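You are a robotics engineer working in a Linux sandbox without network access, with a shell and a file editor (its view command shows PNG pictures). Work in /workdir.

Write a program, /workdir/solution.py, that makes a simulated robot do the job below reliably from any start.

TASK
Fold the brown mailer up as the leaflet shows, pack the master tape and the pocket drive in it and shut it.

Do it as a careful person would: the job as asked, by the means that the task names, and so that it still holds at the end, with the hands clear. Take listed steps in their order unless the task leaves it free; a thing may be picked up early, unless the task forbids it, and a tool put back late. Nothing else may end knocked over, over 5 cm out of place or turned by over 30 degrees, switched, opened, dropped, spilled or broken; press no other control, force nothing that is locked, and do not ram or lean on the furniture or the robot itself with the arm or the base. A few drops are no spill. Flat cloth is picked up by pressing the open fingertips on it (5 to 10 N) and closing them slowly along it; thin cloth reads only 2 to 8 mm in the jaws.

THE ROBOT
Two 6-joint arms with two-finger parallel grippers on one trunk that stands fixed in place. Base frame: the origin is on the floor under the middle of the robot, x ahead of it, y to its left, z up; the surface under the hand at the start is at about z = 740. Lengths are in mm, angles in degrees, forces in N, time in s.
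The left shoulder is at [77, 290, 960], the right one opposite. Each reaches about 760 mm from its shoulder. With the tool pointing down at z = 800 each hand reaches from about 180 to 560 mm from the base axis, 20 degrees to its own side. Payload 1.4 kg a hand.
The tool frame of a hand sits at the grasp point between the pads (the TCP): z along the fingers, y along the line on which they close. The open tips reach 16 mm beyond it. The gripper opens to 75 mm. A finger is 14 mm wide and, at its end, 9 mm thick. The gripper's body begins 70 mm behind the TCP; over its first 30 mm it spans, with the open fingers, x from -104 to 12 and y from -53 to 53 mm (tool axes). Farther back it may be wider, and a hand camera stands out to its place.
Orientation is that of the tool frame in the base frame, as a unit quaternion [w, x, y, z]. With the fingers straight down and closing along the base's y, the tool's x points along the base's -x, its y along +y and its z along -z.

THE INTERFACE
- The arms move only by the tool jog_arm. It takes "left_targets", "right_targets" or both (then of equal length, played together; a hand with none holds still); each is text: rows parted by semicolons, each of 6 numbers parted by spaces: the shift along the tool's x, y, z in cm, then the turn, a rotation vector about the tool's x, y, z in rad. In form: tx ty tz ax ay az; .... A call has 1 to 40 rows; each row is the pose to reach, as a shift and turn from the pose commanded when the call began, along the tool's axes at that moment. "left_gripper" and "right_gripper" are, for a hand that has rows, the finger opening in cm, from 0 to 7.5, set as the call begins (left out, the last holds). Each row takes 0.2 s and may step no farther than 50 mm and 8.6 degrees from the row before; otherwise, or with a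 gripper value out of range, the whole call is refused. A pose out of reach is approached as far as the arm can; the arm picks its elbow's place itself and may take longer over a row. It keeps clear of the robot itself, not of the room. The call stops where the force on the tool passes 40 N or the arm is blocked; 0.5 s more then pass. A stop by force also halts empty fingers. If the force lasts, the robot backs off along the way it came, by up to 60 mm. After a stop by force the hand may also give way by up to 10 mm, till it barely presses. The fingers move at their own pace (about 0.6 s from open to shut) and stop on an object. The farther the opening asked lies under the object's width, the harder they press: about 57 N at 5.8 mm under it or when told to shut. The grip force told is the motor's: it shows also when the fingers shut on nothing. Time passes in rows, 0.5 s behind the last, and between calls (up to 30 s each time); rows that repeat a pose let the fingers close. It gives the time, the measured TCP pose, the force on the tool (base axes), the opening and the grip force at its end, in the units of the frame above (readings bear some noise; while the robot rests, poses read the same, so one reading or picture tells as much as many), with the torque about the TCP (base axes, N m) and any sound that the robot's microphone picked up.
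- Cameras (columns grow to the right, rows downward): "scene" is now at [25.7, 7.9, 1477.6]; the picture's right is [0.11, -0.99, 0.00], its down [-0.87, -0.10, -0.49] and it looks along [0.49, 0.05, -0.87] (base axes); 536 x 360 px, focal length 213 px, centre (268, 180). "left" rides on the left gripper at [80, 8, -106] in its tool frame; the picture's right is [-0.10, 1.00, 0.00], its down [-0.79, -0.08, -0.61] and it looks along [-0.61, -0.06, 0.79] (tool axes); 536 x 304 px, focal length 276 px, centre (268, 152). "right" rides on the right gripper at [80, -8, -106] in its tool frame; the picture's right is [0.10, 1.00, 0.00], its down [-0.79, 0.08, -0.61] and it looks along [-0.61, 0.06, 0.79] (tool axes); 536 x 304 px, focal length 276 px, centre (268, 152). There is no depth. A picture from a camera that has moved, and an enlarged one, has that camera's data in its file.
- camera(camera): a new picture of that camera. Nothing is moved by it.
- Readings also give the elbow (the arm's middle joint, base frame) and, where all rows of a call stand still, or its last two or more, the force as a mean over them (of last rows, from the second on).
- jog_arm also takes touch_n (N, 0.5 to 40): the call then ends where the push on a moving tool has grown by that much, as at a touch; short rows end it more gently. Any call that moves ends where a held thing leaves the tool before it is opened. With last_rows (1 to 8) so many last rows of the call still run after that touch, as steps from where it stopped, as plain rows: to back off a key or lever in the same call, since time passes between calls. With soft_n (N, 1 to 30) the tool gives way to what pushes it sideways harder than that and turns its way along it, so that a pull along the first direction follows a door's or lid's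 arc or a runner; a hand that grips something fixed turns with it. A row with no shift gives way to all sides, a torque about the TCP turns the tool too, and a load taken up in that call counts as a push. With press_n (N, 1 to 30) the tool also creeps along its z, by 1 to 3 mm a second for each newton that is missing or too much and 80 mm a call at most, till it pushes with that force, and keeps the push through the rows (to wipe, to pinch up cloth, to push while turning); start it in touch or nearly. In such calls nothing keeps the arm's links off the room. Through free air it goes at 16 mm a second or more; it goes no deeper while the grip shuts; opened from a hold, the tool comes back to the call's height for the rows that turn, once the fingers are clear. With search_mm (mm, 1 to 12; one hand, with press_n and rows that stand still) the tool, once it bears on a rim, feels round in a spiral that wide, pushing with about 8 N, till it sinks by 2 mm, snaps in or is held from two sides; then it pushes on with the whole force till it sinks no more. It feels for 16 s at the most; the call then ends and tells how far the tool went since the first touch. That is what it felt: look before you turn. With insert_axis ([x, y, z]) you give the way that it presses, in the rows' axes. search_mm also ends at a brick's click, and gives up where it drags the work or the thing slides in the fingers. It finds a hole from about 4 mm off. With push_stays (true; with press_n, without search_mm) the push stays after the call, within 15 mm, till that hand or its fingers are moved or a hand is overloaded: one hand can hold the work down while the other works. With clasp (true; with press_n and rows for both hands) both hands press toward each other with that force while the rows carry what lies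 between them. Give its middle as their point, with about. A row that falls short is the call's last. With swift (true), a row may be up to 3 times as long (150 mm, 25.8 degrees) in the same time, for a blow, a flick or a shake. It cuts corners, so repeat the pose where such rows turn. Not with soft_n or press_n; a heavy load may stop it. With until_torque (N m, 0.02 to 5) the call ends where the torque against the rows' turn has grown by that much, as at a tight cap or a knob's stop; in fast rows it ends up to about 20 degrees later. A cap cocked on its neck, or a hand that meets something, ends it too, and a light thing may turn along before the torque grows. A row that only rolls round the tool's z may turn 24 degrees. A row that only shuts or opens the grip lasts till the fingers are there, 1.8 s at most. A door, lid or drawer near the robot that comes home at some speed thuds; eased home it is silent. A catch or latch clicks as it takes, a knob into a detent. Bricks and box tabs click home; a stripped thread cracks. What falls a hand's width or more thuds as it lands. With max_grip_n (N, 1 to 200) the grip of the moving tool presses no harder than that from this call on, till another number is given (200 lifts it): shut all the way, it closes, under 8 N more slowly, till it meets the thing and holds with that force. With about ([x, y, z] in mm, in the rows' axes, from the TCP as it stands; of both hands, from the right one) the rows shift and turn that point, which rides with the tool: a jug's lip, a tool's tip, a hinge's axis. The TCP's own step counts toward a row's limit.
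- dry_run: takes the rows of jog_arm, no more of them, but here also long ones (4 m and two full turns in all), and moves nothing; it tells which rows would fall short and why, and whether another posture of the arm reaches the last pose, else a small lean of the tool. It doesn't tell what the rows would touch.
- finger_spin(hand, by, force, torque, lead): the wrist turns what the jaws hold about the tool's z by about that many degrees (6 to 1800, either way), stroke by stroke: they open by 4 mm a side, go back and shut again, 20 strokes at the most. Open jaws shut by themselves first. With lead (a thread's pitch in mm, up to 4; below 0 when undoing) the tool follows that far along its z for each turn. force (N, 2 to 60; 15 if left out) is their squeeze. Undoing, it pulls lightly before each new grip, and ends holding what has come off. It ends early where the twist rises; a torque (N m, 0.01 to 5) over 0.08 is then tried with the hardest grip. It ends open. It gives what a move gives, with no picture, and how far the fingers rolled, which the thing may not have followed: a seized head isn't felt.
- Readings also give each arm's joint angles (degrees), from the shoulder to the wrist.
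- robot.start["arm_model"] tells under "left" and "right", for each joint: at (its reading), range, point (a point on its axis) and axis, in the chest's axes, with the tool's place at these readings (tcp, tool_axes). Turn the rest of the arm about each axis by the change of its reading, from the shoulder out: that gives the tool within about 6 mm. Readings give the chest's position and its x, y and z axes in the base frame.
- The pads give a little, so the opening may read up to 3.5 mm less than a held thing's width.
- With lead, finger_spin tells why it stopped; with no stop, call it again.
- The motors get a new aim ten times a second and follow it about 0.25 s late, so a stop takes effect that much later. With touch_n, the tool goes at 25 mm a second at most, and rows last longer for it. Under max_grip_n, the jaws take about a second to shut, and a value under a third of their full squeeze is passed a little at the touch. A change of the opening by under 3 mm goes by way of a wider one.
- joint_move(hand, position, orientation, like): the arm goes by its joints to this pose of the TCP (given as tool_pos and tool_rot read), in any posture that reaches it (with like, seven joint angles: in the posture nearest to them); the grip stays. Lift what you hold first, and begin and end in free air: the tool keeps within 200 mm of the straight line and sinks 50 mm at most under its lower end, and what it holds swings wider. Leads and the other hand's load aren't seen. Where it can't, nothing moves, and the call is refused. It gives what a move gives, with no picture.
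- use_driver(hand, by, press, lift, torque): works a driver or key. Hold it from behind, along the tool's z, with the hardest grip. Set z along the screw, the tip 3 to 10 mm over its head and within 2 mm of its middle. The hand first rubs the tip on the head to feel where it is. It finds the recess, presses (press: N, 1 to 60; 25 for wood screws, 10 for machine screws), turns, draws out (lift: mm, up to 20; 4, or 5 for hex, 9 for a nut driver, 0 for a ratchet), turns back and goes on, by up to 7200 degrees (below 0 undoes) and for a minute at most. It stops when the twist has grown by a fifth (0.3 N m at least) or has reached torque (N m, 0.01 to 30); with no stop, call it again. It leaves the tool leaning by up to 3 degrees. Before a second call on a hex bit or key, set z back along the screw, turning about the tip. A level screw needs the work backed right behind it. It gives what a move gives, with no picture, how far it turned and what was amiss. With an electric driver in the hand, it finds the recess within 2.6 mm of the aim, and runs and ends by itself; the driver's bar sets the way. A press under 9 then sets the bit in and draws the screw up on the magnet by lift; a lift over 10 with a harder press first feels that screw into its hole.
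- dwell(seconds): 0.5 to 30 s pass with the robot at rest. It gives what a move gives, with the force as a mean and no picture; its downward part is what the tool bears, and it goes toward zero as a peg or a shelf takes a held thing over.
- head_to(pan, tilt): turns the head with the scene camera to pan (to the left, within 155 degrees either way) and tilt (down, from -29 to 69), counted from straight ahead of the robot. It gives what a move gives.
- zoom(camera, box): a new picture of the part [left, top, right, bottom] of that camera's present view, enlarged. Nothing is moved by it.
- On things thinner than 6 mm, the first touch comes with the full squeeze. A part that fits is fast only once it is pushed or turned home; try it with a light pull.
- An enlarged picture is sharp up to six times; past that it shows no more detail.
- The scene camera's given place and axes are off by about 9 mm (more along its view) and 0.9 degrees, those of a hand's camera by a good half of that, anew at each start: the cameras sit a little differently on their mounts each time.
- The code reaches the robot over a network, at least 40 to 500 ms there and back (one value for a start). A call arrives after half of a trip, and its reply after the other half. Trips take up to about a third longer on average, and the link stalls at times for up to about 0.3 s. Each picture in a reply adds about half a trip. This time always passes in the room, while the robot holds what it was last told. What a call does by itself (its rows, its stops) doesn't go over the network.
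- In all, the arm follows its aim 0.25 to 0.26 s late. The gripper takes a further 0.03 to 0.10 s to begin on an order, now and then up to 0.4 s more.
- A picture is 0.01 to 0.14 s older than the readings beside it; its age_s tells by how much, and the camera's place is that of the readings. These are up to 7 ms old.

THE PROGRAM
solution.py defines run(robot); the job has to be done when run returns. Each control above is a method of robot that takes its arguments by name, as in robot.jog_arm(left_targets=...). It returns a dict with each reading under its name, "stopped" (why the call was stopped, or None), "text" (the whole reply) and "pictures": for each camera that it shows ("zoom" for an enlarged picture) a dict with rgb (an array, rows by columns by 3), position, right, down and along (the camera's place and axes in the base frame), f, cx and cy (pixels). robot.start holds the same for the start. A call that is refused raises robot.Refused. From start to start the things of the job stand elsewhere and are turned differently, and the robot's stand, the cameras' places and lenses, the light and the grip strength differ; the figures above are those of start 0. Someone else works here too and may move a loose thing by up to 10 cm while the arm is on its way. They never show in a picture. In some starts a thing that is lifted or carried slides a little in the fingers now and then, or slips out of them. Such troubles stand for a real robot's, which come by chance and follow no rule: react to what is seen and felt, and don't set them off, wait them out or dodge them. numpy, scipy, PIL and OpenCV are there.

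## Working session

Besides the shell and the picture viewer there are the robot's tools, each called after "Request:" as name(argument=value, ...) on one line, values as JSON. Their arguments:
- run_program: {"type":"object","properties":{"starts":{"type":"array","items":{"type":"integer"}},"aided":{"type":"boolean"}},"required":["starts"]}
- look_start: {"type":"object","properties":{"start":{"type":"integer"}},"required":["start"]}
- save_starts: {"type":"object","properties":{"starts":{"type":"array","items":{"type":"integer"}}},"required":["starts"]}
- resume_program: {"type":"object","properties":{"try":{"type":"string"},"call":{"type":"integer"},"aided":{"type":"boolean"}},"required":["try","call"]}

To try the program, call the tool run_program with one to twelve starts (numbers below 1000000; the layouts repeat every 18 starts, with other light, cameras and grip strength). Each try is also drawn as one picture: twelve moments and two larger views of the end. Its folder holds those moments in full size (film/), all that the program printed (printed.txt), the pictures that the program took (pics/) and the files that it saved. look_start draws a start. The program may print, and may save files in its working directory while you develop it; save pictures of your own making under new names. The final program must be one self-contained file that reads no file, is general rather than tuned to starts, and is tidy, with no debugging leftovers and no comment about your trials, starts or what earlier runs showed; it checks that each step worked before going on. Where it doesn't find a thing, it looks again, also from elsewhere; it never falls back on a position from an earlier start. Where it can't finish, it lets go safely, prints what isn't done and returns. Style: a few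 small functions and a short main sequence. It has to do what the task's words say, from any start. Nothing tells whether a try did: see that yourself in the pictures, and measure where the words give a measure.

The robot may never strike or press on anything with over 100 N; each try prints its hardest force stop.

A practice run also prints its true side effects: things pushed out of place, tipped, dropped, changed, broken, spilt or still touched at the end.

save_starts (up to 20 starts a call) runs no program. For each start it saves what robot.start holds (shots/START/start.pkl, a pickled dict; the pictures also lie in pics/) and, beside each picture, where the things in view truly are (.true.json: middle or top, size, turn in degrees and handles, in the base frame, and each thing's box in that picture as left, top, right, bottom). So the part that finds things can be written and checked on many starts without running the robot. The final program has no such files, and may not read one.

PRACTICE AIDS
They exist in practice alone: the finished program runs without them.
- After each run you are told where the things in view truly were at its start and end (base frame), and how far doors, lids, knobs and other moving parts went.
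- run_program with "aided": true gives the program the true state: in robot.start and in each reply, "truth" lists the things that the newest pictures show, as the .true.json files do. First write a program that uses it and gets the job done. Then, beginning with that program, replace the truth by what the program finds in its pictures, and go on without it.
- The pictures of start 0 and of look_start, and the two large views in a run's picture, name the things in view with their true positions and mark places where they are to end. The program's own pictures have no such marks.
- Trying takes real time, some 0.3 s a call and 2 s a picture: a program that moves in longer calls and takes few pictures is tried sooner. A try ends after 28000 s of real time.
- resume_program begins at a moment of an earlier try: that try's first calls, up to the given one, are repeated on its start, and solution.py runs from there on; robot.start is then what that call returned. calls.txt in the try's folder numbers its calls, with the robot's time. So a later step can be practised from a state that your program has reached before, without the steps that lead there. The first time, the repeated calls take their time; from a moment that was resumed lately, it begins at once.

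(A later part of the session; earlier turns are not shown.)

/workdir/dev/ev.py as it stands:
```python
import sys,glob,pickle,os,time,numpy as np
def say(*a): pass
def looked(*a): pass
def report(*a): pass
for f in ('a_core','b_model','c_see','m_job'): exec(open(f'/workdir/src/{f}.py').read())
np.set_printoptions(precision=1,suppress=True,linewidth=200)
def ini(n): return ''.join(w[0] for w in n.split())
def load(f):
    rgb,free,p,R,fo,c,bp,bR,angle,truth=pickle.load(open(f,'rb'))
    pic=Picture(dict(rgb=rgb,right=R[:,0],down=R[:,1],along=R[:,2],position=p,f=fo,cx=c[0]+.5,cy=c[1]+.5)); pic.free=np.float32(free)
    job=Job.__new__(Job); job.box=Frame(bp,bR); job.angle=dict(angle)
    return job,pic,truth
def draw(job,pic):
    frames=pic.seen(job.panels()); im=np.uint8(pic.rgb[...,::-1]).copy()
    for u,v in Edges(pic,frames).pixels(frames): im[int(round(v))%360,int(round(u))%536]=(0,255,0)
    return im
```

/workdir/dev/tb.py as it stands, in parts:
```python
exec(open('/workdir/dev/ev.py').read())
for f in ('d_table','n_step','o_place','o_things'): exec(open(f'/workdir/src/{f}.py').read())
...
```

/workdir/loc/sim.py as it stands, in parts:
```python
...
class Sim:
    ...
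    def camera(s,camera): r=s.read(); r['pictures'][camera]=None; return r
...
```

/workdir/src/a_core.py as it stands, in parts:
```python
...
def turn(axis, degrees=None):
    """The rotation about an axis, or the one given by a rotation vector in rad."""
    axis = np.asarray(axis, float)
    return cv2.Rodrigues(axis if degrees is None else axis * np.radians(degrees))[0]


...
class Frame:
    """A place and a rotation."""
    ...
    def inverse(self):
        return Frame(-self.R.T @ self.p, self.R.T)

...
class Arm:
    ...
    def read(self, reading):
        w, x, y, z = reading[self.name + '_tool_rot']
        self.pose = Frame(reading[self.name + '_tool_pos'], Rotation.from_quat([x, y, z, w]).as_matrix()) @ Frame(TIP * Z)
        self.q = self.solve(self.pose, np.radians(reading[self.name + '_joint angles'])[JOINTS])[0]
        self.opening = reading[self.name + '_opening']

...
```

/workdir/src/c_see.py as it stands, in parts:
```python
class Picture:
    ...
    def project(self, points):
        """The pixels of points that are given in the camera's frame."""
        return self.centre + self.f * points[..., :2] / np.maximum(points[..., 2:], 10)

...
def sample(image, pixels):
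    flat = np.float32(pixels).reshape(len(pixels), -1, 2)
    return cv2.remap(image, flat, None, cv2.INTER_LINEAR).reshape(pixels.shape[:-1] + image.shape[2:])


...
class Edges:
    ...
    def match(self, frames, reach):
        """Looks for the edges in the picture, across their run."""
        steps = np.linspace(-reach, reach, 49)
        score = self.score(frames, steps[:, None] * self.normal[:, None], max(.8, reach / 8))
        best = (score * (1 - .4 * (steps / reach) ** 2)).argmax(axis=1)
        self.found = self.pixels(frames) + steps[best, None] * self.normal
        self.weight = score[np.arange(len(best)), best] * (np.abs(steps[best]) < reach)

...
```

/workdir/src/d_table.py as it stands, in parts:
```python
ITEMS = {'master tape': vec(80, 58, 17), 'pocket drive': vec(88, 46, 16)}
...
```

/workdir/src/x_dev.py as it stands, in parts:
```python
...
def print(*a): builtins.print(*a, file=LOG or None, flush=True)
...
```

```bash
cd /workdir; for s in 0 1 8; do echo == $s; grep -n -E '^(deep|shut|loaded|ease|stroke|jam|backed|roll|held|flat)|click' runs/049_start$s/log.txt | cut -c1-170 | head -70; done
```

```text
== 0
68:held      #186 t=445 box [396  16 742] -88/0 fw=85 bw=92 l=-2 L [-55.2  55.3  90.4] F [ -1.1  -1.  -14.2] op 2.3
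73:roll 64 22 #196 t=465 box [396  16 741] -88/0 row=71 rwt=8 riw=7 fw=85? bw=91 l=0 llw=-1 R [149.  -14.2  94.9] F [-0.6  0.3 -0.1] op 61.6
74:roll 90 71 #197 t=467 box [396  16 741] -88/0 row=90 rwt=54 riw=14 fw=85 bw=91 l=0 llw=-1 R [ 81.6 -12.9  71.5] F [-1.2  0.7 -3.2] op 61.7
75:roll 90 152 #198 t=469 box [396  16 741] -88/0 row=89 rwt=96 riw=63 fw=85 bw=91 l=0 llw=-1 R [ 93.  -12.8  26. ] F [ 2.  -0.6 -1.4] op 61.9
76:deep      #200 t=471 box [396  15 741] -88/0 row=89 rwt=94 riw=57 fw=85 bw=91 R [ 73.2 -11.3  18.5] F [ 0.8  1.  -1. ] op 46.0
77:shut      #201 t=473 box [396  16 741] -88/0 row=90 rwt=69 riw=111 fw=85 bw=91 R [ 79.6 -10.8  18. ] F [-0.2  1.  -1.4] op 8.2
78:loaded    #205 t=478 box [395  16 741] -88/0 row=90 rwt=68 riw=112 R [ 78.5 -12.   31.9] F [  0.6  -0.4 -17.6] op 8.3
79:ease 14   #206 t=478 box [395  16 741] -88/0 row=90 rwt=68 riw=112 R [ 78.7 -11.9  31.9] F [  0.6  -0.4 -17.6] op 8.3
80:ease 11   #207 t=479 box [395  16 741] -88/0 row=90 rwt=68 riw=112 R [ 78.7 -11.9  31.9] F [  0.6  -0.4 -17.6] op 8.3
81:ease 9    #208 t=480 box [395  16 741] -88/0 row=90 rwt=68 riw=112 R [ 78.7 -11.9  31.9] F [  0.6  -0.4 -17.6] op 8.3
82:ease 7.5  #209 t=481 box [395  16 741] -88/0 row=90 rwt=68 riw=112 R [ 78.7 -11.9  31.9] F [  0.6  -0.4 -17.6] op 8.3
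83:ease 6    #210 t=482 box [395  16 741] -88/0 row=90 rwt=68 riw=112 R [ 78.7 -11.9  31.9] F [  0.6  -0.4 -17.6] op 8.3
84:ease 4.5  #211 t=483 box [395  16 741] -88/0 row=90 rwt=68 riw=112 R [ 78.7 -11.9  31.9] F [  0.6  -0.4 -17.6] op 8.3
85:shut      #213 t=485 box [395  15 741] -88/0 row=90 rwt=68 riw=112 fw=85 bw=91 R [ 80.2 -11.   32.7] F [-0.3  0.4 -0.5] op 8.3
86:loaded    #217 t=491 box [395  15 741] -88/0 row=90 rwt=72 riw=109 R [ 78.9 -12.8  31.9] F [  0.6  -0.5 -17.7] op 9.2
87:ease 14   #218 t=492 box [395  15 741] -88/0 row=90 rwt=73 riw=107 R [ 79.  -12.3  31.9] F [  0.6  -0.6 -17.5] op 9.2
88:  TEXT#219 heard: click
89:ease 11   #219 t=493 box [395  15 741] -88/0 row=90 rwt=80 riw=100 R [ 78.9 -12.8  30.5] F [  0.7  -1.  -16.7] op 9.4
90:shut      #220 t=494 box [395  15 741] -88/0 row=90 rwt=80 riw=100 fw=85 bw=91 R [ 80.7 -11.1  31.4] F [-0.6  0.1 -0.5] op 9.5
92:held      #232 t=514 box [393  16 742] -89/0 fw=85 bw=91 l=1 R [57.7 47.2 89.5] F [  0.6   0.3 -14.7] op 2.0
94:flatten   #235 t=520 box [395  17 743] -90/2 llw=-29 l=2 bw=91 L [-104.8   62.1  123. ] F [ 0.2  2.4 -1. ] op 0.0
95:flat      #236 t=522 box [395  17 743] -90/2 llw=-4 l=2 bw=91 L [-150.1    5.9  139.7] F [0.1 0.1 0.2] op 0.0
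100:roll 64 22 #247 t=545 box [394  15 742] -89/0 low=70 lwt=8 liw=7 fw=85? bw=90 l=1 llw=-4 L [-147.    -9.6   96.5] F [ 0.5 -0.1  0.1] op 61.8
101:roll 90 71 #248 t=547 box [394  15 741] -89/0 low=90 lwt=55 liw=13 fw=85? bw=90? l=1 llw=-4 L [-78.6  -8.9  73.4] F [ 0.7 -0.5 -2.2] op 61.8
102:roll 90 152 #249 t=549 box [394  15 741] -89/0 low=89 lwt=96 liw=62 fw=85? bw=90? l=1 llw=-4 L [-89.7 -12.2  29.5] F [-1.9  0.2 -3.7] op 61.8
103:deep      #251 t=551 box [394  15 742] -89/0 low=89 lwt=94 liw=57 fw=85 bw=90? L [-73.8 -12.2  23.3] F [-0.8  1.5 -2.3] op 46.1
104:shut      #252 t=552 box [394  15 741] -89/0 low=90 lwt=68 liw=112 fw=85 bw=90? L [-76.9 -11.4  24.2] F [ 0.2  1.8 -3.4] op 8.3
105:loaded    #256 t=558 box [393  15 741] -89/0 low=90 lwt=69 liw=111 L [-78.1 -15.8  31.9] F [  0.2  -0.7 -19. ] op 8.1
106:ease 14   #257 t=558 box [393  15 741] -89/0 low=90 lwt=69 liw=111 L [-77.3 -15.4  32.2] F [  0.2  -0.6 -19.1] op 8.1
107:ease 11   #258 t=559 box [393  15 741] -89/0 low=90 lwt=69 liw=111 L [-77.3 -15.4  32.2] F [  0.2  -0.6 -19.1] op 8.1
108:ease 9    #259 t=560 box [393  15 741] -89/0 low=90 lwt=69 liw=111 L [-77.3 -15.4  32.2] F [  0.2  -0.6 -19.1] op 8.1
109:ease 7.5  #260 t=561 box [393  15 741] -89/0 low=90 lwt=69 liw=111 L [-77.3 -15.4  32.2] F [  0.2  -0.6 -19.1] op 8.1
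110:ease 6    #261 t=562 box [393  15 741] -89/0 low=90 lwt=69 liw=111 L [-77.3 -15.4  32.2] F [  0.2  -0.6 -19.1] op 8.1
111:ease 4.5  #262 t=562 box [393  15 741] -89/0 low=90 lwt=69 liw=111 L [-77.3 -15.4  32.2] F [  0.2  -0.6 -19.1] op 8.1
112:shut      #264 t=565 box [393  15 741] -89/0 low=90 lwt=69 liw=111 fw=85 bw=90? L [-76.5 -14.9  33.4] F [ 0.2  1.3 -1.4] op 8.1
113:loaded    #268 t=571 box [394  15 741] -89/0 low=90 lwt=70 liw=110 L [-78.8 -13.5  32.3] F [  0.5  -0.8 -18.9] op 8.5
114:ease 14   #269 t=572 box [394  15 741] -89/0 low=90 lwt=70 liw=110 L [-78.9 -13.8  32.1] F [  0.5  -0.9 -18.8] op 8.5
115:ease 11   #270 t=573 box [394  15 741] -89/0 low=90 lwt=70 liw=110 L [-78.9 -13.8  32.1] F [  0.5  -0.9 -18.8] op 8.5
116:ease 9    #271 t=573 box [394  15 741] -89/0 low=90 lwt=70 liw=110 L [-78.9 -13.8  32.1] F [  0.5  -0.9 -18.8] op 8.5
117:ease 7.5  #272 t=574 box [394  15 741] -89/0 low=90 lwt=70 liw=110 L [-78.9 -13.8  32.1] F [  0.5  -0.9 -18.8] op 8.4
118:ease 6    #273 t=575 box [393  15 741] -89/0 low=90 lwt=70 liw=110 L [-78.9 -13.8  32.1] F [  0.5  -0.9 -18.8] op 8.4
119:ease 4.5  #274 t=576 box [393  15 741] -89/0 low=90 lwt=70 liw=110 L [-79.1 -13.8  32.1] F [  0.5  -0.9 -18.8] op 8.4
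120:shut      #276 t=578 box [393  15 741] -89/0 low=90 lwt=70 liw=110 fw=85 bw=90? L [-76.8 -12.3  34.8] F [ 0.7  0.9 -1.9] op 8.5
121:loaded    #280 t=583 box [393  15 741] -89/0 low=90 lwt=68 liw=112 L [-75.  -14.1  33.8] F [  0.1  -0.1 -19.7] op 9.2
122:ease 14   #281 t=584 box [393  15 741] -89/0 low=90 lwt=68 liw=112 L [-75.1 -14.2  33.7] F [  0.1  -0.2 -19.7] op 9.2
123:ease 11   #282 t=584 box [393  15 741] -89/0 low=90 lwt=68 liw=112 L [-75.1 -14.2  33.7] F [  0.1  -0.2 -19.7] op 9.2
124:ease 9    #283 t=585 box [393  15 741] -89/0 low=90 lwt=68 liw=112 L [-75.1 -14.3  33.7] F [  0.1  -0.2 -19.7] op 9.2
125:ease 7.5  #284 t=586 box [393  15 741] -89/0 low=90 lwt=68 liw=112 L [-75.  -14.3  33.7] F [  0.1  -0.2 -19.7] op 9.2
126:ease 6    #285 t=587 box [393  15 741] -89/0 low=90 lwt=68 liw=112 L [-75.  -14.3  33.7] F [  0.1  -0.2 -19.7] op 9.2
127:ease 4.5  #286 t=588 box [393  15 741] -89/0 low=90 lwt=68 liw=112 L [-75.  -14.3  33.7] F [  0.1  -0.2 -19.7] op 9.2
128:shut      #288 t=590 box [393  15 741] -88/0 low=90 lwt=69 liw=111 fw=85 bw=90? L [-75.3 -14.6  34.2] F [-0.1  1.2 -1. ] op 9.3
129:stroke    #292 t=594 box [393  15 741] -88/0 low=90 lwt=68 liw=112 L [-74.6 -13.7  34.1] F [  0.9   1.6 -13.4] op 8.7
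130:stroke    #293 t=595 box [393  15 741] -88/0 low=90 lwt=69 liw=111 L [-75.6 -13.   34.1] F [  1.    1.5 -16.4] op 8.7
131:stroke    #294 t=596 box [393  15 741] -88/0 low=90 lwt=71 liw=109 L [-76.1 -13.4  33.5] F [  1.    1.1 -19.6] op 8.8
132:shut      #296 t=598 box [393  15 741] -88/0 low=90 lwt=72 liw=108 fw=85 bw=90? L [-76.  -13.3  33.8] F [ 0.3  0.5 -0.6] op 8.7
133:stroke    #300 t=602 box [393  15 741] -89/0 low=90 lwt=70 liw=110 L [-75.  -11.5  36.8] F [  1.7   2.3 -16.9] op 8.8
134:stroke    #301 t=603 box [393  15 741] -89/0 low=90 lwt=70 liw=110 L [-77.  -10.5  36.8] F [  1.7   2.  -20.2] op 9.0
135:stroke    #302 t=604 box [393  15 741] -89/0 low=90 lwt=72 liw=108 L [-78.1 -12.1  35. ] F [  1.6   1.4 -23.7] op 9.0
136:shut      #304 t=606 box [393  15 741] -89/0 low=90 lwt=74 liw=106 fw=85 bw=90? L [-77.  -10.3  36.8] F [ 0.7  0.4 -1.1] op 9.1
137:stroke    #308 t=610 box [393  15 741] -89/0 low=90 lwt=69 liw=111 L [-74.7  -9.3  39.1] F [  0.9   2.7 -15.6] op 8.7
138:stroke    #309 t=611 box [393  15 741] -89/0 low=90 lwt=69 liw=111 L [-74.6  -9.7  38.7] F [  1.    2.5 -18.4] op 8.7
139:stroke    #310 t=612 box [393  15 741] -89/0 low=90 lwt=69 liw=111 L [-74.7 -10.   38.8] F [  1.1   2.5 -22.2] op 8.7
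140:shut      #312 t=614 box [393  14 742] -88/0 low=90 lwt=69 liw=111 fw=85? bw=90? L [-74.9 -10.5  39.7] F [-0.3  0.6 -0.7] op 8.7
141:stroke    #316 t=619 box [393  14 741] -88/0 low=90 lwt=69 liw=111 L [-74.7  -9.6  39.8] F [  1.9   2.8 -21. ] op 8.3
142:  TEXT#317 heard: click
143:stroke    #317 t=620 box [393  14 741] -88/0 low=90 lwt=80 liw=100 L [-76.4 -10.5  37.2] F [  1.8   2.1 -23.8] op 8.7
144:shut      #318 t=621 box [393  14 741] -88/0 low=90 lwt=80 liw=100 fw=85? bw=90? L [-76.7  -8.8  39. ] F [ 0.6  0.5 -1.2] op 8.7
170:held      #380 t=745 box [399  18 742] -90/0 bw=87 l=1 tf=70? llw=1? rlw=1? L [-21.8 -56.3  45.6] F [ -0.3  -0.8 -15.1] op 2.4
178:held      #400 t=787 box [398  20 741] -89/0 bw=83 l=1? tf=56? llw=1? rlw=98 R [ 21.  -61.2  48.7] F [  0.8   0.6 -15. ] op 2.3
200:shut      #443 t=881 box [402  19 741] -94/0 fw=89 bw=91? l=92 tf=88 llw=100 rlw=98 R [ 23.4 -44.8 152.7] F [-0.2 -0.   0.2] op 48.0
== 1
59:held      #170 t=468 box [387  27 742] -89/0 fw=86 bw=92 l=-2 L [-55.9  52.4  88.9] F [ -1.   -0.4 -15. ] op 2.4 LIMIT {'left': (2, [2, 44, 48, 88, 34, -69])}
64:roll 64 22 #180 t=493 box [386  28 741] -90/0 row=70 rwt=8 riw=7 fw=85? bw=90 l=1 llw=0 R [148.1  -9.5  95.1] F [-0.5 -0.7  1.1] op 61.8
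65:roll 90 71 #181 t=495 box [386  28 741] -90/0 row=90 rwt=52 riw=14 fw=85 bw=90 l=1 llw=0 R [79.8 -8.8 73.7] F [-1.3  0.2 -3.1] op 61.8
66:roll 90 152 #182 t=498 box [386  28 741] -90/0 row=89 rwt=97 riw=61 fw=86 bw=90 l=1 llw=0 R [ 90.6 -12.3  27.4] F [ 2.  -0.2 -2.2] op 62.3
67:deep      #184 t=500 box [386  28 741] -90/0 row=89 rwt=95 riw=56 fw=86 bw=90 R [ 72.8 -10.   19.3] F [ 0.9  0.7 -0.5] op 46.0
68:shut      #185 t=502 box [386  28 742] -89/0 row=90 rwt=67 riw=113 fw=86 bw=90 R [79.6 -9.  20.1] F [-0.3  1.  -1.8] op 8.4
69:loaded    #189 t=508 box [385  28 741] -90/0 row=90 rwt=69 riw=111 R [ 80.1 -13.5  28.2] F [  0.7  -1.6 -15.6] op 8.4
70:ease 14   #190 t=509 box [385  28 741] -90/0 row=90 rwt=69 riw=111 R [ 79.7 -13.4  28.6] F [  0.7  -1.5 -15.9] op 8.4
71:ease 11   #191 t=510 box [385  28 741] -90/0 row=90 rwt=69 riw=111 R [ 79.7 -13.4  28.6] F [  0.7  -1.5 -15.9] op 8.4
72:ease 9    #192 t=512 box [385  28 741] -90/0 row=90 rwt=69 riw=111 R [ 79.7 -13.4  28.6] F [  0.7  -1.5 -15.9] op 8.4
73:ease 7.5  #193 t=513 box [385  28 741] -90/0 row=90 rwt=69 riw=111 R [ 79.7 -13.4  28.6] F [  0.7  -1.5 -15.9] op 8.4
74:ease 6    #194 t=514 box [385  27 741] -90/0 row=90 rwt=69 riw=111 R [ 79.7 -13.4  28.6] F [  0.7  -1.5 -15.9] op 8.4
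75:ease 4.5  #195 t=515 box [385  27 741] -90/0 row=90 rwt=69 riw=111 R [ 79.7 -13.4  28.6] F [  0.7  -1.5 -15.9] op 8.4
76:shut      #197 t=518 box [385  27 741] -90/0 row=90 rwt=69 riw=111 fw=86 bw=91 R [ 79.8 -11.4  30.2] F [-0.2  0.5 -0.8] op 8.4
77:loaded    #201 t=524 box [385  27 741] -89/0 row=90 rwt=70 riw=110 R [ 80.  -12.4  32.4] F [  0.2  -0.8 -18.1] op 8.7
78:ease 14   #202 t=525 box [385  27 741] -89/0 row=90 rwt=70 riw=110 R [ 80.1 -12.5  32.3] F [  0.2  -0.8 -18.1] op 8.7
79:ease 11   #203 t=526 box [385  27 741] -89/0 row=90 rwt=70 riw=110 R [ 80.2 -12.5  32.3] F [  0.2  -0.8 -18.1] op 8.7
80:ease 9    #204 t=528 box [385  27 741] -89/0 row=90 rwt=70 riw=110 R [ 80.2 -12.5  32.3] F [  0.2  -0.8 -18.1] op 8.7
81:ease 7.5  #205 t=529 box [385  27 741] -89/0 row=90 rwt=70 riw=110 R [ 80.2 -12.5  32.3] F [  0.2  -0.8 -18.1] op 8.7
82:ease 6    #206 t=530 box [385  27 741] -89/0 row=90 rwt=70 riw=110 R [ 80.4 -12.5  32.3] F [  0.1  -0.8 -18.1] op 8.7
83:ease 4.5  #207 t=531 box [385  27 741] -89/0 row=90 rwt=70 riw=110 R [ 80.4 -12.5  32.3] F [  0.1  -0.8 -18.1] op 8.7
84:shut      #209 t=534 box [385  27 741] -89/0 row=90 rwt=70 riw=110 fw=86 bw=91 R [81.3 -9.9 34. ] F [-0.5 -0.1 -0.6] op 8.8
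85:loaded    #213 t=540 box [385  27 741] -89/0 row=90 rwt=69 riw=111 R [ 78.  -13.3  34.7] F [  0.3   0.4 -19.7] op 8.6
86:ease 14   #214 t=541 box [385  27 741] -89/0 row=90 rwt=69 riw=111 R [ 78.3 -13.3  34.6] F [  0.3   0.3 -19.6] op 8.6
87:ease 11   #215 t=542 box [385  27 741] -89/0 row=90 rwt=69 riw=111 R [ 78.3 -13.3  34.6] F [  0.3   0.3 -19.6] op 8.6
88:ease 9    #216 t=544 box [385  27 741] -89/0 row=90 rwt=69 riw=111 R [ 78.3 -13.3  34.5] F [  0.3   0.3 -19.5] op 8.6
89:ease 7.5  #217 t=545 box [385  27 741] -89/0 row=90 rwt=69 riw=111 R [ 78.3 -13.3  34.5] F [  0.3   0.3 -19.5] op 8.6
90:ease 6    #218 t=546 box [385  27 741] -89/0 row=90 rwt=69 riw=111 R [ 78.3 -13.3  34.5] F [  0.3   0.3 -19.5] op 8.6
91:ease 4.5  #219 t=547 box [385  27 741] -89/0 row=90 rwt=69 riw=111 R [ 78.3 -13.4  34.5] F [  0.3   0.3 -19.6] op 8.6
92:shut      #221 t=550 box [384  28 742] -90/0 row=90 rwt=69 riw=111 fw=86 bw=91 R [ 79.3 -13.6  35.3] F [ 0.2  0.7 -0.6] op 8.6
93:stroke    #225 t=556 box [384  27 741] -90/0 row=90 rwt=69 riw=111 R [ 79.  -12.6  35. ] F [ -0.6   2.  -13.1] op 8.7
94:stroke    #226 t=557 box [384  27 741] -90/0 row=90 rwt=69 riw=111 R [ 79.  -12.2  35. ] F [ -0.6   2.  -16.1] op 8.7
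95:stroke    #227 t=558 box [384  27 741] -90/0 row=90 rwt=69 riw=111 R [ 78.8 -13.6  34.6] F [ -0.6   2.  -19.7] op 8.7
96:shut      #229 t=561 box [384  27 741] -90/0 row=90 rwt=69 riw=111 fw=85 bw=91 R [ 79.6 -13.1  35.4] F [-0.2  0.2 -0.5] op 8.7
97:stroke    #233 t=566 box [384  27 741] -90/0 row=90 rwt=70 riw=109 R [ 78.8 -12.8  35.7] F [ -0.8   2.  -15.4] op 9.2
98:stroke    #234 t=568 box [384  27 741] -90/0 row=90 rwt=71 riw=109 R [ 78.9 -12.8  35.5] F [ -0.9   2.  -18.8] op 9.2
99:stroke    #235 t=569 box [384  27 741] -90/0 row=90 rwt=72 riw=108 R [ 80.7 -14.9  33.8] F [ -0.9   1.8 -22.7] op 9.1
100:shut      #237 t=572 box [384  27 741] -90/0 row=90 rwt=73 riw=107 fw=85 bw=91 R [ 81.2 -11.7  35.8] F [-0.7  0.3 -0.9] op 8.8
101:stroke    #241 t=578 box [384  27 741] -90/0 row=90 rwt=70 riw=110 R [78.8 -8.6 40. ] F [ -0.7   2.6 -14.8] op 8.8
102:stroke    #242 t=579 box [384  27 741] -90/0 row=90 rwt=70 riw=110 R [78.9 -8.5 39.7] F [ -0.8   2.5 -17.7] op 8.8
103:stroke    #243 t=580 box [384  27 741] -90/0 row=90 rwt=70 riw=110 R [79.3 -8.3 39.5] F [ -0.8   2.4 -21.1] op 8.8
104:shut      #245 t=583 box [384  27 742] -90/0 row=90 rwt=70 riw=110 fw=85 bw=91 R [80.1 -9.  40.4] F [-0.   0.5 -0.8] op 8.8
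105:  TEXT#249 heard: click
106:stroke    #249 t=589 box [384  27 741] -90/0 row=90 rwt=81 riw=100 R [79.1 -9.  37.8] F [ -1.    1.9 -18.1] op 9.4
107:shut      #250 t=591 box [384  27 742] -90/0 row=90 rwt=81 riw=100 fw=85 bw=91 R [81.3 -7.6 38.3] F [-0.3 -0.5  0. ] op 9.1
109:held      #262 t=614 box [385  27 742] -90/0 fw=85 bw=91 l=-0 R [58.5 51.1 91. ] F [ -0.4   0.6 -14.9] op 2.2
111:flatten   #265 t=622 box [388  29 743] -92/2 llw=-27 l=2 bw=91 L [-105.8   63.9  122.2] F [ 0.   2.5 -0.8] op 0.0
112:flat      #266 t=624 box [388  29 743] -92/2 llw=-4 l=2 bw=91 L [-149.9    4.5  139.2] F [ 0.1 -0.2  0.4] op 0.0
117:roll 64 22 #277 t=651 box [387  27 742] -90/0 low=70 lwt=8 liw=8 fw=85? bw=90 l=0 llw=-4 L [-147.8  -10.7   96.5] F [ 0.7 -0.1 -0.2] op 62.2
118:roll 90 71 #278 t=654 box [387  27 741] -90/0 low=90 lwt=54 liw=13 fw=85? bw=90? l=0 llw=-4 L [-80.2  -9.5  74.3] F [ 1.6  0.8 -4.2] op 62.2
119:roll 90 152 #279 t=656 box [387  27 741] -90/0 low=89 lwt=96 liw=64 fw=85 bw=90? l=0 llw=-4? L [-91.8 -14.4  27.4] F [-1.9 -0.2 -2.6] op 62.1
120:deep      #281 t=658 box [387  27 742] -91/0 low=89 lwt=94 liw=59 fw=85 bw=90? L [-73.5 -12.3  17.8] F [-0.8  1.1 -0.9] op 46.1
121:shut      #282 t=660 box [387  27 742] -91/0 low=90 lwt=69 liw=111 fw=85 bw=90? L [-78.1 -10.2  18.6] F [ 0.1  0.9 -1.4] op 8.6
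122:loaded    #286 t=666 box [383  26 742] -90/0 low=90 lwt=69 liw=111 L [-77.8 -15.8  25. ] F [ -1.6  -2.9 -12.8] op 8.9
123:ease 14   #287 t=667 box [383  26 741] -90/0 low=90 lwt=69 liw=111 L [-77.9 -16.1  24.7] F [ -1.7  -2.9 -12.6] op 8.9
124:ease 11   #288 t=668 box [383  26 741] -90/0 low=90 lwt=69 liw=111 L [-77.9 -16.1  24.7] F [ -1.7  -2.9 -12.6] op 8.9
125:ease 9    #289 t=670 box [383  26 741] -90/0 low=90 lwt=69 liw=111 L [-78.  -16.1  24.7] F [ -1.7  -3.  -12.6] op 8.9
126:ease 7.5  #290 t=671 box [383  27 741] -90/0 low=90 lwt=69 liw=111 L [-78.  -16.1  24.7] F [ -1.7  -3.  -12.6] op 8.9
127:ease 6    #291 t=672 box [383  27 741] -90/0 low=90 lwt=69 liw=111 L [-78.  -16.1  24.7] F [ -1.7  -2.9 -12.6] op 8.9
128:ease 4.5  #292 t=673 box [383  27 741] -90/0 low=90 lwt=69 liw=111 L [-78.  -16.1  24.6] F [ -1.7  -3.  -12.5] op 8.9
129:shut      #294 t=676 box [383  27 741] -90/0 low=90 lwt=68 liw=112 fw=85 bw=90? L [-77.6 -16.4  25.2] F [-0.1  1.2 -1. ] op 8.9
131:loaded    #298 t=683 box [384  27 741] -90/0 low=90 lwt=69 liw=111 L [-79.8 -14.6  31.3] F [ -0.8  -0.9 -18.1] op 8.8
132:ease 14   #299 t=684 box [384  27 741] -90/0 low=90 lwt=69 liw=111 L [-80.  -14.6  31.3] F [ -0.7  -0.9 -18.1] op 8.8
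133:ease 11   #300 t=685 box [384  27 741] -90/0 low=90 lwt=69 liw=111 L [-80.  -14.6  31.3] F [ -0.7  -0.9 -18.1] op 8.8
134:ease 9    #301 t=687 box [384  27 741] -90/0 low=90 lwt=69 liw=111 L [-80.  -14.6  31.3] F [ -0.7  -0.9 -18.1] op 8.8
135:ease 7.5  #302 t=688 box [384  27 741] -90/0 low=90 lwt=69 liw=111 L [-80.  -14.6  31.3] F [ -0.7  -0.9 -18.1] op 8.8
136:ease 6    #303 t=689 box [384  27 741] -90/0 low=90 lwt=69 liw=111 L [-80.1 -14.6  31.3] F [ -0.7  -0.9 -18.1] op 8.8
137:ease 4.5  #304 t=690 box [384  27 741] -90/0 low=90 lwt=69 liw=111 L [-80.1 -14.6  31.3] F [ -0.7  -0.9 -18.1] op 8.8
138:shut      #306 t=693 box [384  27 741] -90/0 low=90 lwt=70 liw=111 fw=85 bw=90? L [-78.3 -12.5  32.8] F [ 0.6  0.6 -1.1] op 8.8
139:loaded    #310 t=699 box [383  27 741] -90/0 low=90 lwt=68 liw=112 L [-77.  -15.4  32.7] F [ -1.4  -0.  -18.9] op 8.4
== 8
61:held      #178 t=492 box [381  22 742] -89/0 fw=85 bw=88 l=2 L [-54.3  54.6  93.2] F [ -0.6  -0.7 -15.2] op 2.0
66:roll 62 30 #188 t=517 box [380  23 742] -90/0 row=71 rwt=8 riw=7 fw=85? bw=88 l=4 llw=0 R [145.7  -9.3  97. ] F [-1.2  0.3 -0.9] op 61.9
67:roll 90 76 #189 t=520 box [379  23 741] -90/0 row=90 rwt=58 riw=13 fw=84 bw=88 l=4 llw=0 R [78.4 -8.6 70.7] F [-1.  -0.2 -3.1] op 62.0
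68:roll 90 152 #190 t=522 box [379  23 742] -90/0 row=89 rwt=94 riw=67 fw=85 bw=88 l=4 llw=0 R [ 93.1 -12.3  27.4] F [ 2.1 -0.6 -2. ] op 62.2
69:deep      #192 t=524 box [380  23 742] -90/0 row=89 rwt=92 riw=60 fw=85 bw=88 R [ 74.5 -10.1  18.2] F [0.9 0.3 0.2] op 45.9
70:shut      #193 t=526 box [380  22 742] -90/0 row=90 rwt=68 riw=112 fw=85 bw=88 R [78.9 -9.7 19.5] F [-0.2  0.8 -1.4] op 8.6
72:loaded    #197 t=532 box [379  22 741] -90/0 row=90 rwt=69 riw=111 R [ 78.3 -12.1  30.6] F [  0.5  -1.4 -16.7] op 8.4
73:ease 14   #198 t=534 box [379  22 741] -90/0 row=90 rwt=69 riw=111 R [ 78.1 -12.2  30.7] F [  0.5  -1.4 -16.8] op 8.4
74:ease 11   #199 t=535 box [379  22 741] -90/0 row=90 rwt=69 riw=111 R [ 78.1 -12.2  30.7] F [  0.5  -1.4 -16.8] op 8.4
75:ease 9    #200 t=536 box [379  22 741] -90/0 row=90 rwt=69 riw=111 R [ 78.1 -12.2  30.7] F [  0.5  -1.4 -16.8] op 8.4
76:ease 7.5  #201 t=537 box [379  22 741] -90/0 row=90 rwt=69 riw=111 R [ 78.1 -12.2  30.7] F [  0.5  -1.4 -16.8] op 8.4
77:ease 6    #202 t=539 box [379  22 741] -90/0 row=90 rwt=69 riw=111 R [ 78.2 -12.2  30.6] F [  0.5  -1.4 -16.8] op 8.4
78:ease 4.5  #203 t=540 box [379  22 741] -90/0 row=90 rwt=69 riw=111 R [ 78.2 -12.3  30.6] F [  0.5  -1.4 -16.8] op 8.4
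79:shut      #205 t=543 box [379  22 742] -90/0 row=90 rwt=69 riw=111 fw=85 bw=88 R [ 78.3 -12.6  31.6] F [-0.2  0.8 -1. ] op 8.4
80:loaded    #209 t=549 box [380  22 741] -90/0 row=90 rwt=70 riw=110 R [78.5 -8.7 37.1] F [ -0.8  -0.4 -20.6] op 8.8
81:ease 14   #210 t=550 box [380  22 741] -90/0 row=90 rwt=70 riw=110 R [78.3 -8.8 37.2] F [ -0.8  -0.3 -20.7] op 8.8
82:ease 11   #211 t=552 box [380  22 741] -90/0 row=90 rwt=70 riw=110 R [78.3 -8.9 37.2] F [ -0.8  -0.3 -20.7] op 8.8
83:ease 9    #212 t=553 box [380  22 741] -90/0 row=90 rwt=70 riw=110 R [78.3 -8.9 37.2] F [ -0.8  -0.3 -20.8] op 8.8
84:ease 7.5  #213 t=554 box [380  22 741] -90/0 row=90 rwt=70 riw=110 R [78.3 -8.9 37.2] F [ -0.8  -0.3 -20.8] op 8.8
85:ease 6    #214 t=555 box [380  22 741] -90/0 row=90 rwt=70 riw=110 R [78.3 -8.9 37.2] F [ -0.8  -0.2 -20.8] op 8.8
86:ease 4.5  #215 t=556 box [380  22 741] -90/0 row=90 rwt=70 riw=110 R [78.3 -8.9 37.2] F [ -0.8  -0.2 -20.8] op 8.8
87:shut      #217 t=559 box [380  22 742] -90/0 row=90 rwt=70 riw=110 fw=85 bw=90 R [80.4 -7.5 37.5] F [-0.7 -0.8 -0. ] op 8.8
88:loaded    #221 t=565 box [379  22 741] -90/0 row=90 rwt=69 riw=111 R [ 77.3 -10.1  38.1] F [ -0.1   0.2 -21.1] op 8.8
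89:ease 14   #222 t=567 box [379  22 741] -90/0 row=90 rwt=69 riw=111 R [ 77.2 -10.2  38.1] F [ -0.1   0.3 -21.1] op 8.8
90:ease 11   #223 t=568 box [379  22 741] -90/0 row=90 rwt=69 riw=111 R [ 77.2 -10.2  38.1] F [ -0.1   0.3 -21.1] op 8.8
91:ease 9    #224 t=569 box [379  22 741] -90/0 row=90 rwt=69 riw=111 R [ 77.2 -10.2  38.1] F [ -0.1   0.3 -21.1] op 8.8
92:ease 7.5  #225 t=570 box [379  22 741] -90/0 row=90 rwt=69 riw=111 R [ 77.2 -10.2  38.1] F [ -0.1   0.3 -21.1] op 8.8
93:ease 6    #226 t=571 box [379  22 741] -90/0 row=90 rwt=69 riw=111 R [ 77.2 -10.2  38.1] F [ -0.1   0.3 -21.1] op 8.8
94:ease 4.5  #227 t=572 box [379  22 741] -90/0 row=90 rwt=69 riw=111 R [ 77.2 -10.3  38.1] F [ -0.1   0.3 -21.1] op 8.8
95:shut      #229 t=576 box [379  22 742] -90/0 row=90 rwt=69 riw=111 fw=84 bw=90 R [ 78.  -11.2  39.2] F [ 0.3  0.  -0.5] op 8.7
96:stroke    #233 t=582 box [379  22 741] -90/0 row=90 rwt=69 riw=111 R [77.7 -9.6 40.3] F [ -1.3   2.4 -16. ] op 8.9
97:stroke    #234 t=583 box [379  22 741] -90/0 row=90 rwt=69 riw=111 R [77.4 -9.3 40.5] F [ -1.4   2.4 -19. ] op 8.9
98:stroke    #235 t=584 box [379  22 741] -90/0 row=90 rwt=69 riw=111 R [77.9 -9.5 39.9] F [ -1.4   2.2 -22.4] op 8.9
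99:shut      #237 t=587 box [379  22 742] -90/0 row=90 rwt=69 riw=111 fw=84 bw=89 R [79.7 -8.6 41. ] F [-0.3 -0.3 -0.5] op 8.9
100:stroke    #241 t=593 box [380  22 741] -90/0 row=90 rwt=70 riw=110 R [78.5 -7.1 41.9] F [ -1.8   2.6 -18.3] op 8.6
101:stroke    #242 t=594 box [380  21 741] -90/0 row=90 rwt=70 riw=110 R [78.5 -7.3 41.7] F [ -1.8   2.6 -21.8] op 8.8
102:stroke    #243 t=596 box [380  21 741] -90/0 row=90 rwt=70 riw=110 R [78.7 -8.  41.2] F [ -1.8   2.6 -26. ] op 8.8
103:shut      #245 t=599 box [380  21 742] -90/0 row=90 rwt=70 riw=110 fw=84 bw=91 R [80.  -7.2 42.4] F [-0.7 -0.5 -0.7] op 8.8
104:stroke    #249 t=604 box [380  22 741] -90/0 row=90 rwt=70 riw=110 R [78.8 -7.9 42.7] F [ -1.2   3.1 -16.9] op 8.9
105:stroke    #250 t=606 box [380  22 741] -90/0 row=90 rwt=70 riw=110 R [77.1 -9.1 42.5] F [ -1.2   3.2 -20. ] op 8.9
106:stroke    #251 t=607 box [380  22 741] -90/0 row=90 rwt=78 riw=102 R [76.5 -9.6 41.4] F [ -1.2   3.  -23.1] op 9.1
107:shut      #253 t=610 box [379  22 742] -90/0 row=90 rwt=78 riw=102 fw=84 bw=91 R [ 78.  -10.7  42.1] F [-0.1  0.2 -0.7] op 8.4
108:stroke    #257 t=616 box [379  22 741] -90/0 row=90 rwt=79 riw=102 R [77.5 -6.6 45.9] F [ -2.4   3.7 -23.4] op 8.5
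109:  TEXT#258 heard: click
110:stroke    #258 t=617 box [379  22 741] -90/0 row=90 rwt=80 riw=100 R [77.7 -6.9 45.4] F [ -2.4   3.6 -27.6] op 8.5
111:shut      #259 t=619 box [379  22 742] -90/1 row=90 rwt=80 riw=101 fw=84 bw=90 R [79.9 -5.6 46.8] F [-0.6 -0.5 -0.7] op 8.5
113:held      #273 t=646 box [380  23 742] -91/1 fw=84 bw=90 l=1 R [58.1 52.6 91. ] F [  0.3  -0.1 -14.5] op 2.3
115:flatten   #276 t=653 box [382  24 743] -92/1 llw=-26 l=2 bw=90 L [-105.6   61.8  120.3] F [-0.3  2.3 -0.2] op 0.0
116:flat      #277 t=655 box [382  24 743] -92/1 llw=-3 l=2 bw=90 L [-149.2    8.   138.3] F [-0.3 -0.5  1.5] op 0.0
121:roll 60 47 #288 t=683 box [380  23 741] -91/0 low=67 lwt=25 liw=8 fw=84? bw=86 l=6 llw=-3 L [-140.9   -6.3   92.2] F [ 0.9 -0.4  0.1] op 61.6
122:roll 90 86 #289 t=686 box [380  23 741] -91/0 low=90 lwt=71 liw=12 fw=84? bw=86? l=6 llw=-3 L [-77.7  -6.2  62.1] F [ 0.6 -0.7 -2.1] op 61.2
123:roll 90 152 #290 t=688 box [380  23 741] -91/0 low=89 lwt=94 liw=63 fw=84 bw=86? l=6 llw=-3? L [-91.4 -12.5  28.7] F [-2.2 -0.6 -2.5] op 61.7
124:deep      #292 t=690 box [380  23 742] -91/0 low=89 lwt=91 liw=62 fw=84 bw=86? L [-75.  -11.9  18.8] F [-0.8  0.8 -1. ] op 45.5
125:shut      #293 t=692 box [380  23 742] -92/0 low=90 lwt=68 liw=112 fw=84 bw=86? L [-79.7 -10.8  19.6] F [ 0.   1.  -1.9] op 8.4
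126:loaded    #297 t=698 box [379  23 741] -91/0 low=90 lwt=69 liw=111 L [-79.6 -12.1  34.9] F [ -1.1  -0.9 -19.8] op 8.6
127:ease 14   #298 t=699 box [379  23 741] -91/0 low=90 lwt=70 liw=110 L [-80.9 -12.6  34.2] F [ -1.1  -1.  -19.4] op 8.6
128:ease 11   #299 t=700 box [379  23 741] -91/0 low=90 lwt=70 liw=110 L [-80.9 -12.6  34.1] F [ -1.1  -1.1 -19.3] op 8.6
129:ease 9    #300 t=701 box [379  23 741] -91/0 low=90 lwt=70 liw=110 L [-80.9 -12.6  34.1] F [ -1.1  -1.1 -19.3] op 8.6
130:ease 7.5  #301 t=702 box [379  23 741] -91/0 low=90 lwt=70 liw=110 L [-80.9 -12.7  34.1] F [ -1.1  -1.  -19.4] op 8.6
131:ease 6    #302 t=704 box [379  23 741] -91/0 low=90 lwt=70 liw=110 L [-81.  -12.7  34.1] F [ -1.1  -1.  -19.4] op 8.6
132:ease 4.5  #303 t=705 box [379  23 741] -91/0 low=90 lwt=70 liw=110 L [-81.  -12.7  34.1] F [ -1.1  -1.  -19.4] op 8.6
133:shut      #305 t=708 box [379  23 741] -91/0 low=90 lwt=71 liw=110 fw=84 bw=86? L [-79.9 -11.8  33.7] F [-0.1  0.1  0.4] op 8.7
135:loaded    #309 t=714 box [379  24 741] -92/0 low=90 lwt=70 liw=110 L [-81.9 -11.6  36.3] F [ -0.6  -0.4 -21.2] op 8.9
136:ease 14   #310 t=715 box [379  24 741] -92/0 low=90 lwt=71 liw=109 L [-81.7 -11.8  36.2] F [ -0.6  -0.4 -21.2] op 8.9
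137:ease 11   #311 t=716 box [379  24 741] -92/0 low=90 lwt=71 liw=109 L [-81.7 -11.8  36.2] F [ -0.6  -0.4 -21.2] op 8.9
138:ease 9    #312 t=717 box [379  24 741] -92/0 low=90 lwt=71 liw=109 L [-81.7 -11.8  36.1] F [ -0.6  -0.5 -21.1] op 8.9
139:ease 7.5  #313 t=719 box [379  24 741] -92/0 low=90 lwt=72 liw=108 L [-81.7 -11.8  36.1] F [ -0.6  -0.5 -21.1] op 8.9
140:ease 6    #314 t=720 box [379  24 741] -92/0 low=90 lwt=72 liw=108 L [-81.8 -11.8  36.1] F [ -0.6  -0.5 -21.1] op 8.9
141:ease 4.5  #315 t=721 box [379  24 741] -92/0 low=90 lwt=72 liw=108 L [-81.8 -11.8  36. ] F [ -0.6  -0.5 -21.1] op 8.9
142:shut      #317 t=724 box [379  24 741] -92/0 low=90 lwt=73 liw=107 fw=84 bw=86? L [-80.8 -10.   36.2] F [ 0.4 -0.7  0.4] op 9.0
```

```bash
cd /workdir; cat > /tmp/pk2.py <<'EOF'
exec(open('/workdir/dev/ev.py').read())
for f in ('d_table',): exec(open(f'/workdir/src/{f}.py').read())
import re
def colour(pic,name,item):
    pts=item(np.insert(np.mgrid[-36:37:2,-20:21:2].reshape(2,-1).T*ITEMS[name][:2]/(80,46),2,ITEMS[name][2],axis=1))
    r,g,b=np.log(sample(pic.rgb,pic.project(pic.camera.inverse()(pts)))+10).T
    return np.percentile(r-2*g+b,85),np.percentile(b-r,85)
for d in sorted(glob.glob('runs/049_*')+glob.glob('runs/048_*')):
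    for line in open(d+'/log.txt'):
        m=re.match(r'saw +#(\d+) (\w+ \w+) ([\d.]+) \[(.*?)\] (-?\d+)(.*)',line)
        if not m: continue
        job,pic,truth=load(f'{d}/item{int(m[1]):03d}.pkl'); item=Frame([float(x) for x in m[4].split()],turn(Z,float(m[5])))
        print(d[5:],m[1],m[2][:6],m[3],'%.2f %.2f'%colour(pic,m[2],item),re.sub(' +',' ',m[6])[:40])
EOF
python3 /tmp/pk2.py | awk '{print}' | sort -k3,3 -k5,5n | awk '$3=="master"' | (head -24; echo ...; tail -3); python3 /tmp/pk2.py | sort -k3,3 -k6,6n | awk '$3=="pocket"' | (head -14; echo ...; tail -3)
```

```text
049_start1 333 master 0.55 -0.07 -0.43  err [149.6 256.5] -54 tilt 0
049_start15 417 master 0.44 -0.06 -0.59  err [-175.7 188.6] 4 tilt 0
049_start15 391 master 0.44 -0.05 -0.59  err [-175.7 185.3] 4 tilt 0
049_start15 404 master 0.44 -0.05 -0.59  err [-175.7 185.7] 4 tilt 0
049_start15 430 master 0.44 -0.05 -0.59  err [-174.7 188.8] 4 tilt 0
049_start15 443 master 0.44 -0.05 -0.59  err [-174.7 190.6] 4 tilt 0
049_start15 456 master 0.44 -0.05 -0.59  err [-173.7 191.8] 4 tilt 0
049_start15 469 master 0.44 -0.05 -0.59  err [-174.7 193.7] 4 tilt 0
049_start3 320 master 0.46 -0.05 -0.64  err [-250.3 174. ] 10 tilt 0
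049_start8 332 master 0.59 -0.05 -0.50  err [-112.9 453.6] 14 tilt 0
048_start1 36 master 0.37 -0.04 -0.51  err [410.5 260.5] -82 tilt 0
048_start1 42 master 0.39 -0.03 -0.53  err [436.5 331.5] -82 tilt 0
049_start1 36 master 0.29 -0.03 -0.51  err [411.5 261.5] -82 tilt 0
048_start4 36 master 0.42 -0.02 -0.24  err [475.5 293.5] 70 tilt 0
048_start4 36 master 0.42 -0.02 -0.24  err [475.5 293.5] 70 tilt 0
048_start4 51 master 0.41 -0.02 -0.24  err [475.5 293.5] 70 tilt 0
048_start4 51 master 0.41 -0.02 -0.24  err [475.5 293.5] 70 tilt 0
048_start4 66 master 0.41 -0.02 -0.24  err [475.5 293.5] 70 tilt 0
048_start4 66 master 0.41 -0.02 -0.24  err [475.5 293.5] 70 tilt 0
049_start0 326 master 0.39 -0.02 -0.66  err [ 27.6 362.7] -24 tilt 0
048_start1 42 master 0.37 -0.01 -0.31  err [410.5 260.5] -82 tilt 0
048_start4 40 master 0.43 -0.01 -0.26  err [499.5 158.5] -83 tilt 0
048_start4 40 master 0.43 -0.01 -0.26  err [499.5 158.5] -83 tilt 0
048_start4 55 master 0.42 -0.01 -0.26  err [499.5 158.5] -83 tilt 0
...
049_start3 321 pocket 0.11 -0.04 -0.60  err [-117.3 296. ] -73 tilt 0
049_start8 333 pocket 0.13 -0.05 -0.50  err [-25.9 345.6] -24 tilt 0
049_start1 334 pocket 0.13 -0.07 -0.43  err [ 18.6 328.5] -86 tilt 0
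049_start0 342 pocket 0.15 0.06 -0.33  err [-99.1 291.1] 60 tilt 0
048_start0 45 pocket 0.72 0.16 0.58  err [-1.5 4.5] 0 tilt 0
048_start0 54 pocket 0.71 0.16 0.58  err [-1.5 4.5] 0 tilt 0
048_start0 76 pocket 0.71 0.16 0.58  err [-1.5 4.5] 0 tilt 0
049_start0 344 pocket 0.70 0.16 0.58  err [-0.5 4.5] 0 tilt 0
049_start0 45 pocket 0.72 0.16 0.59  err [-1.5 4.5] 0 tilt 0
049_start0 54 pocket 0.72 0.16 0.59  err [-1.5 4.5] 0 tilt 0
049_start3 45 pocket 0.79 0.13 0.64  err [-2.5 2.5] -0 tilt 0
049_start3 54 pocket 0.79 0.13 0.64  err [-2.5 2.5] -0 tilt 0
048_start0 36 pocket 0.75 0.17 0.65  err [-1.5 3.5] 0 tilt 0
049_start0 36 pocket 0.75 0.18 0.65  err [-1.5 4.5] 0 tilt 0
...
```

```bash
cd /workdir; python3 /tmp/pk2.py > /tmp/pk2.txt; sort -k5,5n /tmp/pk2.txt | awk '$3=="master"' | uniq | sed -n '25,52p'
```

```text
048_start1 40 master 0.37 0.00 0.00  err [410.5 260.5] -82 tilt 0
048_start4 42 master 0.43 -0.00 -0.26  err [499.5 158.5] -83 tilt 0
048_start1 38 master 0.37 0.01 -0.42  err [410.5 260.5] -82 tilt 0
048_start4 38 master 0.42 0.02 -0.38  err [475.5 293.5] 70 tilt 0
048_start4 68 master 0.41 0.02 -0.39  err [475.5 293.5] 70 tilt 0
048_start4 53 master 0.41 0.03 -0.39  err [475.5 293.5] 70 tilt 0
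049_start1 38 master 0.60 0.17 0.00  err [-5.5 -4.5] -0 tilt 0
049_start3 54 master 0.78 0.39 -0.36  err [-4.5 3.5] 1 tilt 0
048_start13 36 master 0.77 0.41 -0.31  err [-2.5 1.5] -1 tilt 0
048_start13 59 master 0.77 0.41 -0.30  err [-2.5 1.5] -1 tilt 0
048_start13 74 master 0.77 0.41 -0.30  err [-2.5 1.5] -1 tilt 0
048_start13 50 master 0.77 0.42 -0.30  err [-2.5 1.5] -1 tilt 0
048_start2 36 master 0.82 0.43 -0.27  err [ 6.5 -0.5] 0 tilt 0
048_start3 65 master 0.79 0.43 -0.39  err [-1.5 1.5] 1 tilt 0
048_start2 68 master 0.82 0.44 -0.27  err [6.5 0.5] 0 tilt 0
048_start3 56 master 0.79 0.44 -0.39  err [-1.5 1.5] 1 tilt 0
049_start8 60 master 0.68 0.44 -0.28  err [-1.5 -2.5] 0 tilt 0
048_start0 36 master 0.83 0.45 -0.37  err [0.5 5.5] 0 tilt 0
048_start2 45 master 0.82 0.45 -0.27  err [6.5 0.5] 0 tilt 0
048_start3 36 master 0.80 0.45 -0.33  err [-3.5 1.5] 1 tilt 0
048_start3 47 master 0.79 0.45 -0.33  err [-3.5 1.5] 1 tilt 0
048_start8 60 master 0.72 0.45 -0.28  err [-2.5 -2.5] -0 tilt 0
048_start8 75 master 0.72 0.45 -0.28  err [-2.5 -2.5] -0 tilt 0
049_start3 45 master 0.80 0.45 -0.33  err [-3.5 1.5] 1 tilt 0
048_start0 45 master 0.83 0.46 -0.37  err [0.5 5.5] 0 tilt 0
049_start3 36 master 0.80 0.46 -0.33  err [-3.5 1.5] 1 tilt 0
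048_start11 45 master 0.75 0.47 -0.26  err [-10.5 0.5] 0 tilt 0
048_start11 57 master 0.75 0.47 -0.25  err [-10.5 0.5] 0 tilt 0
```

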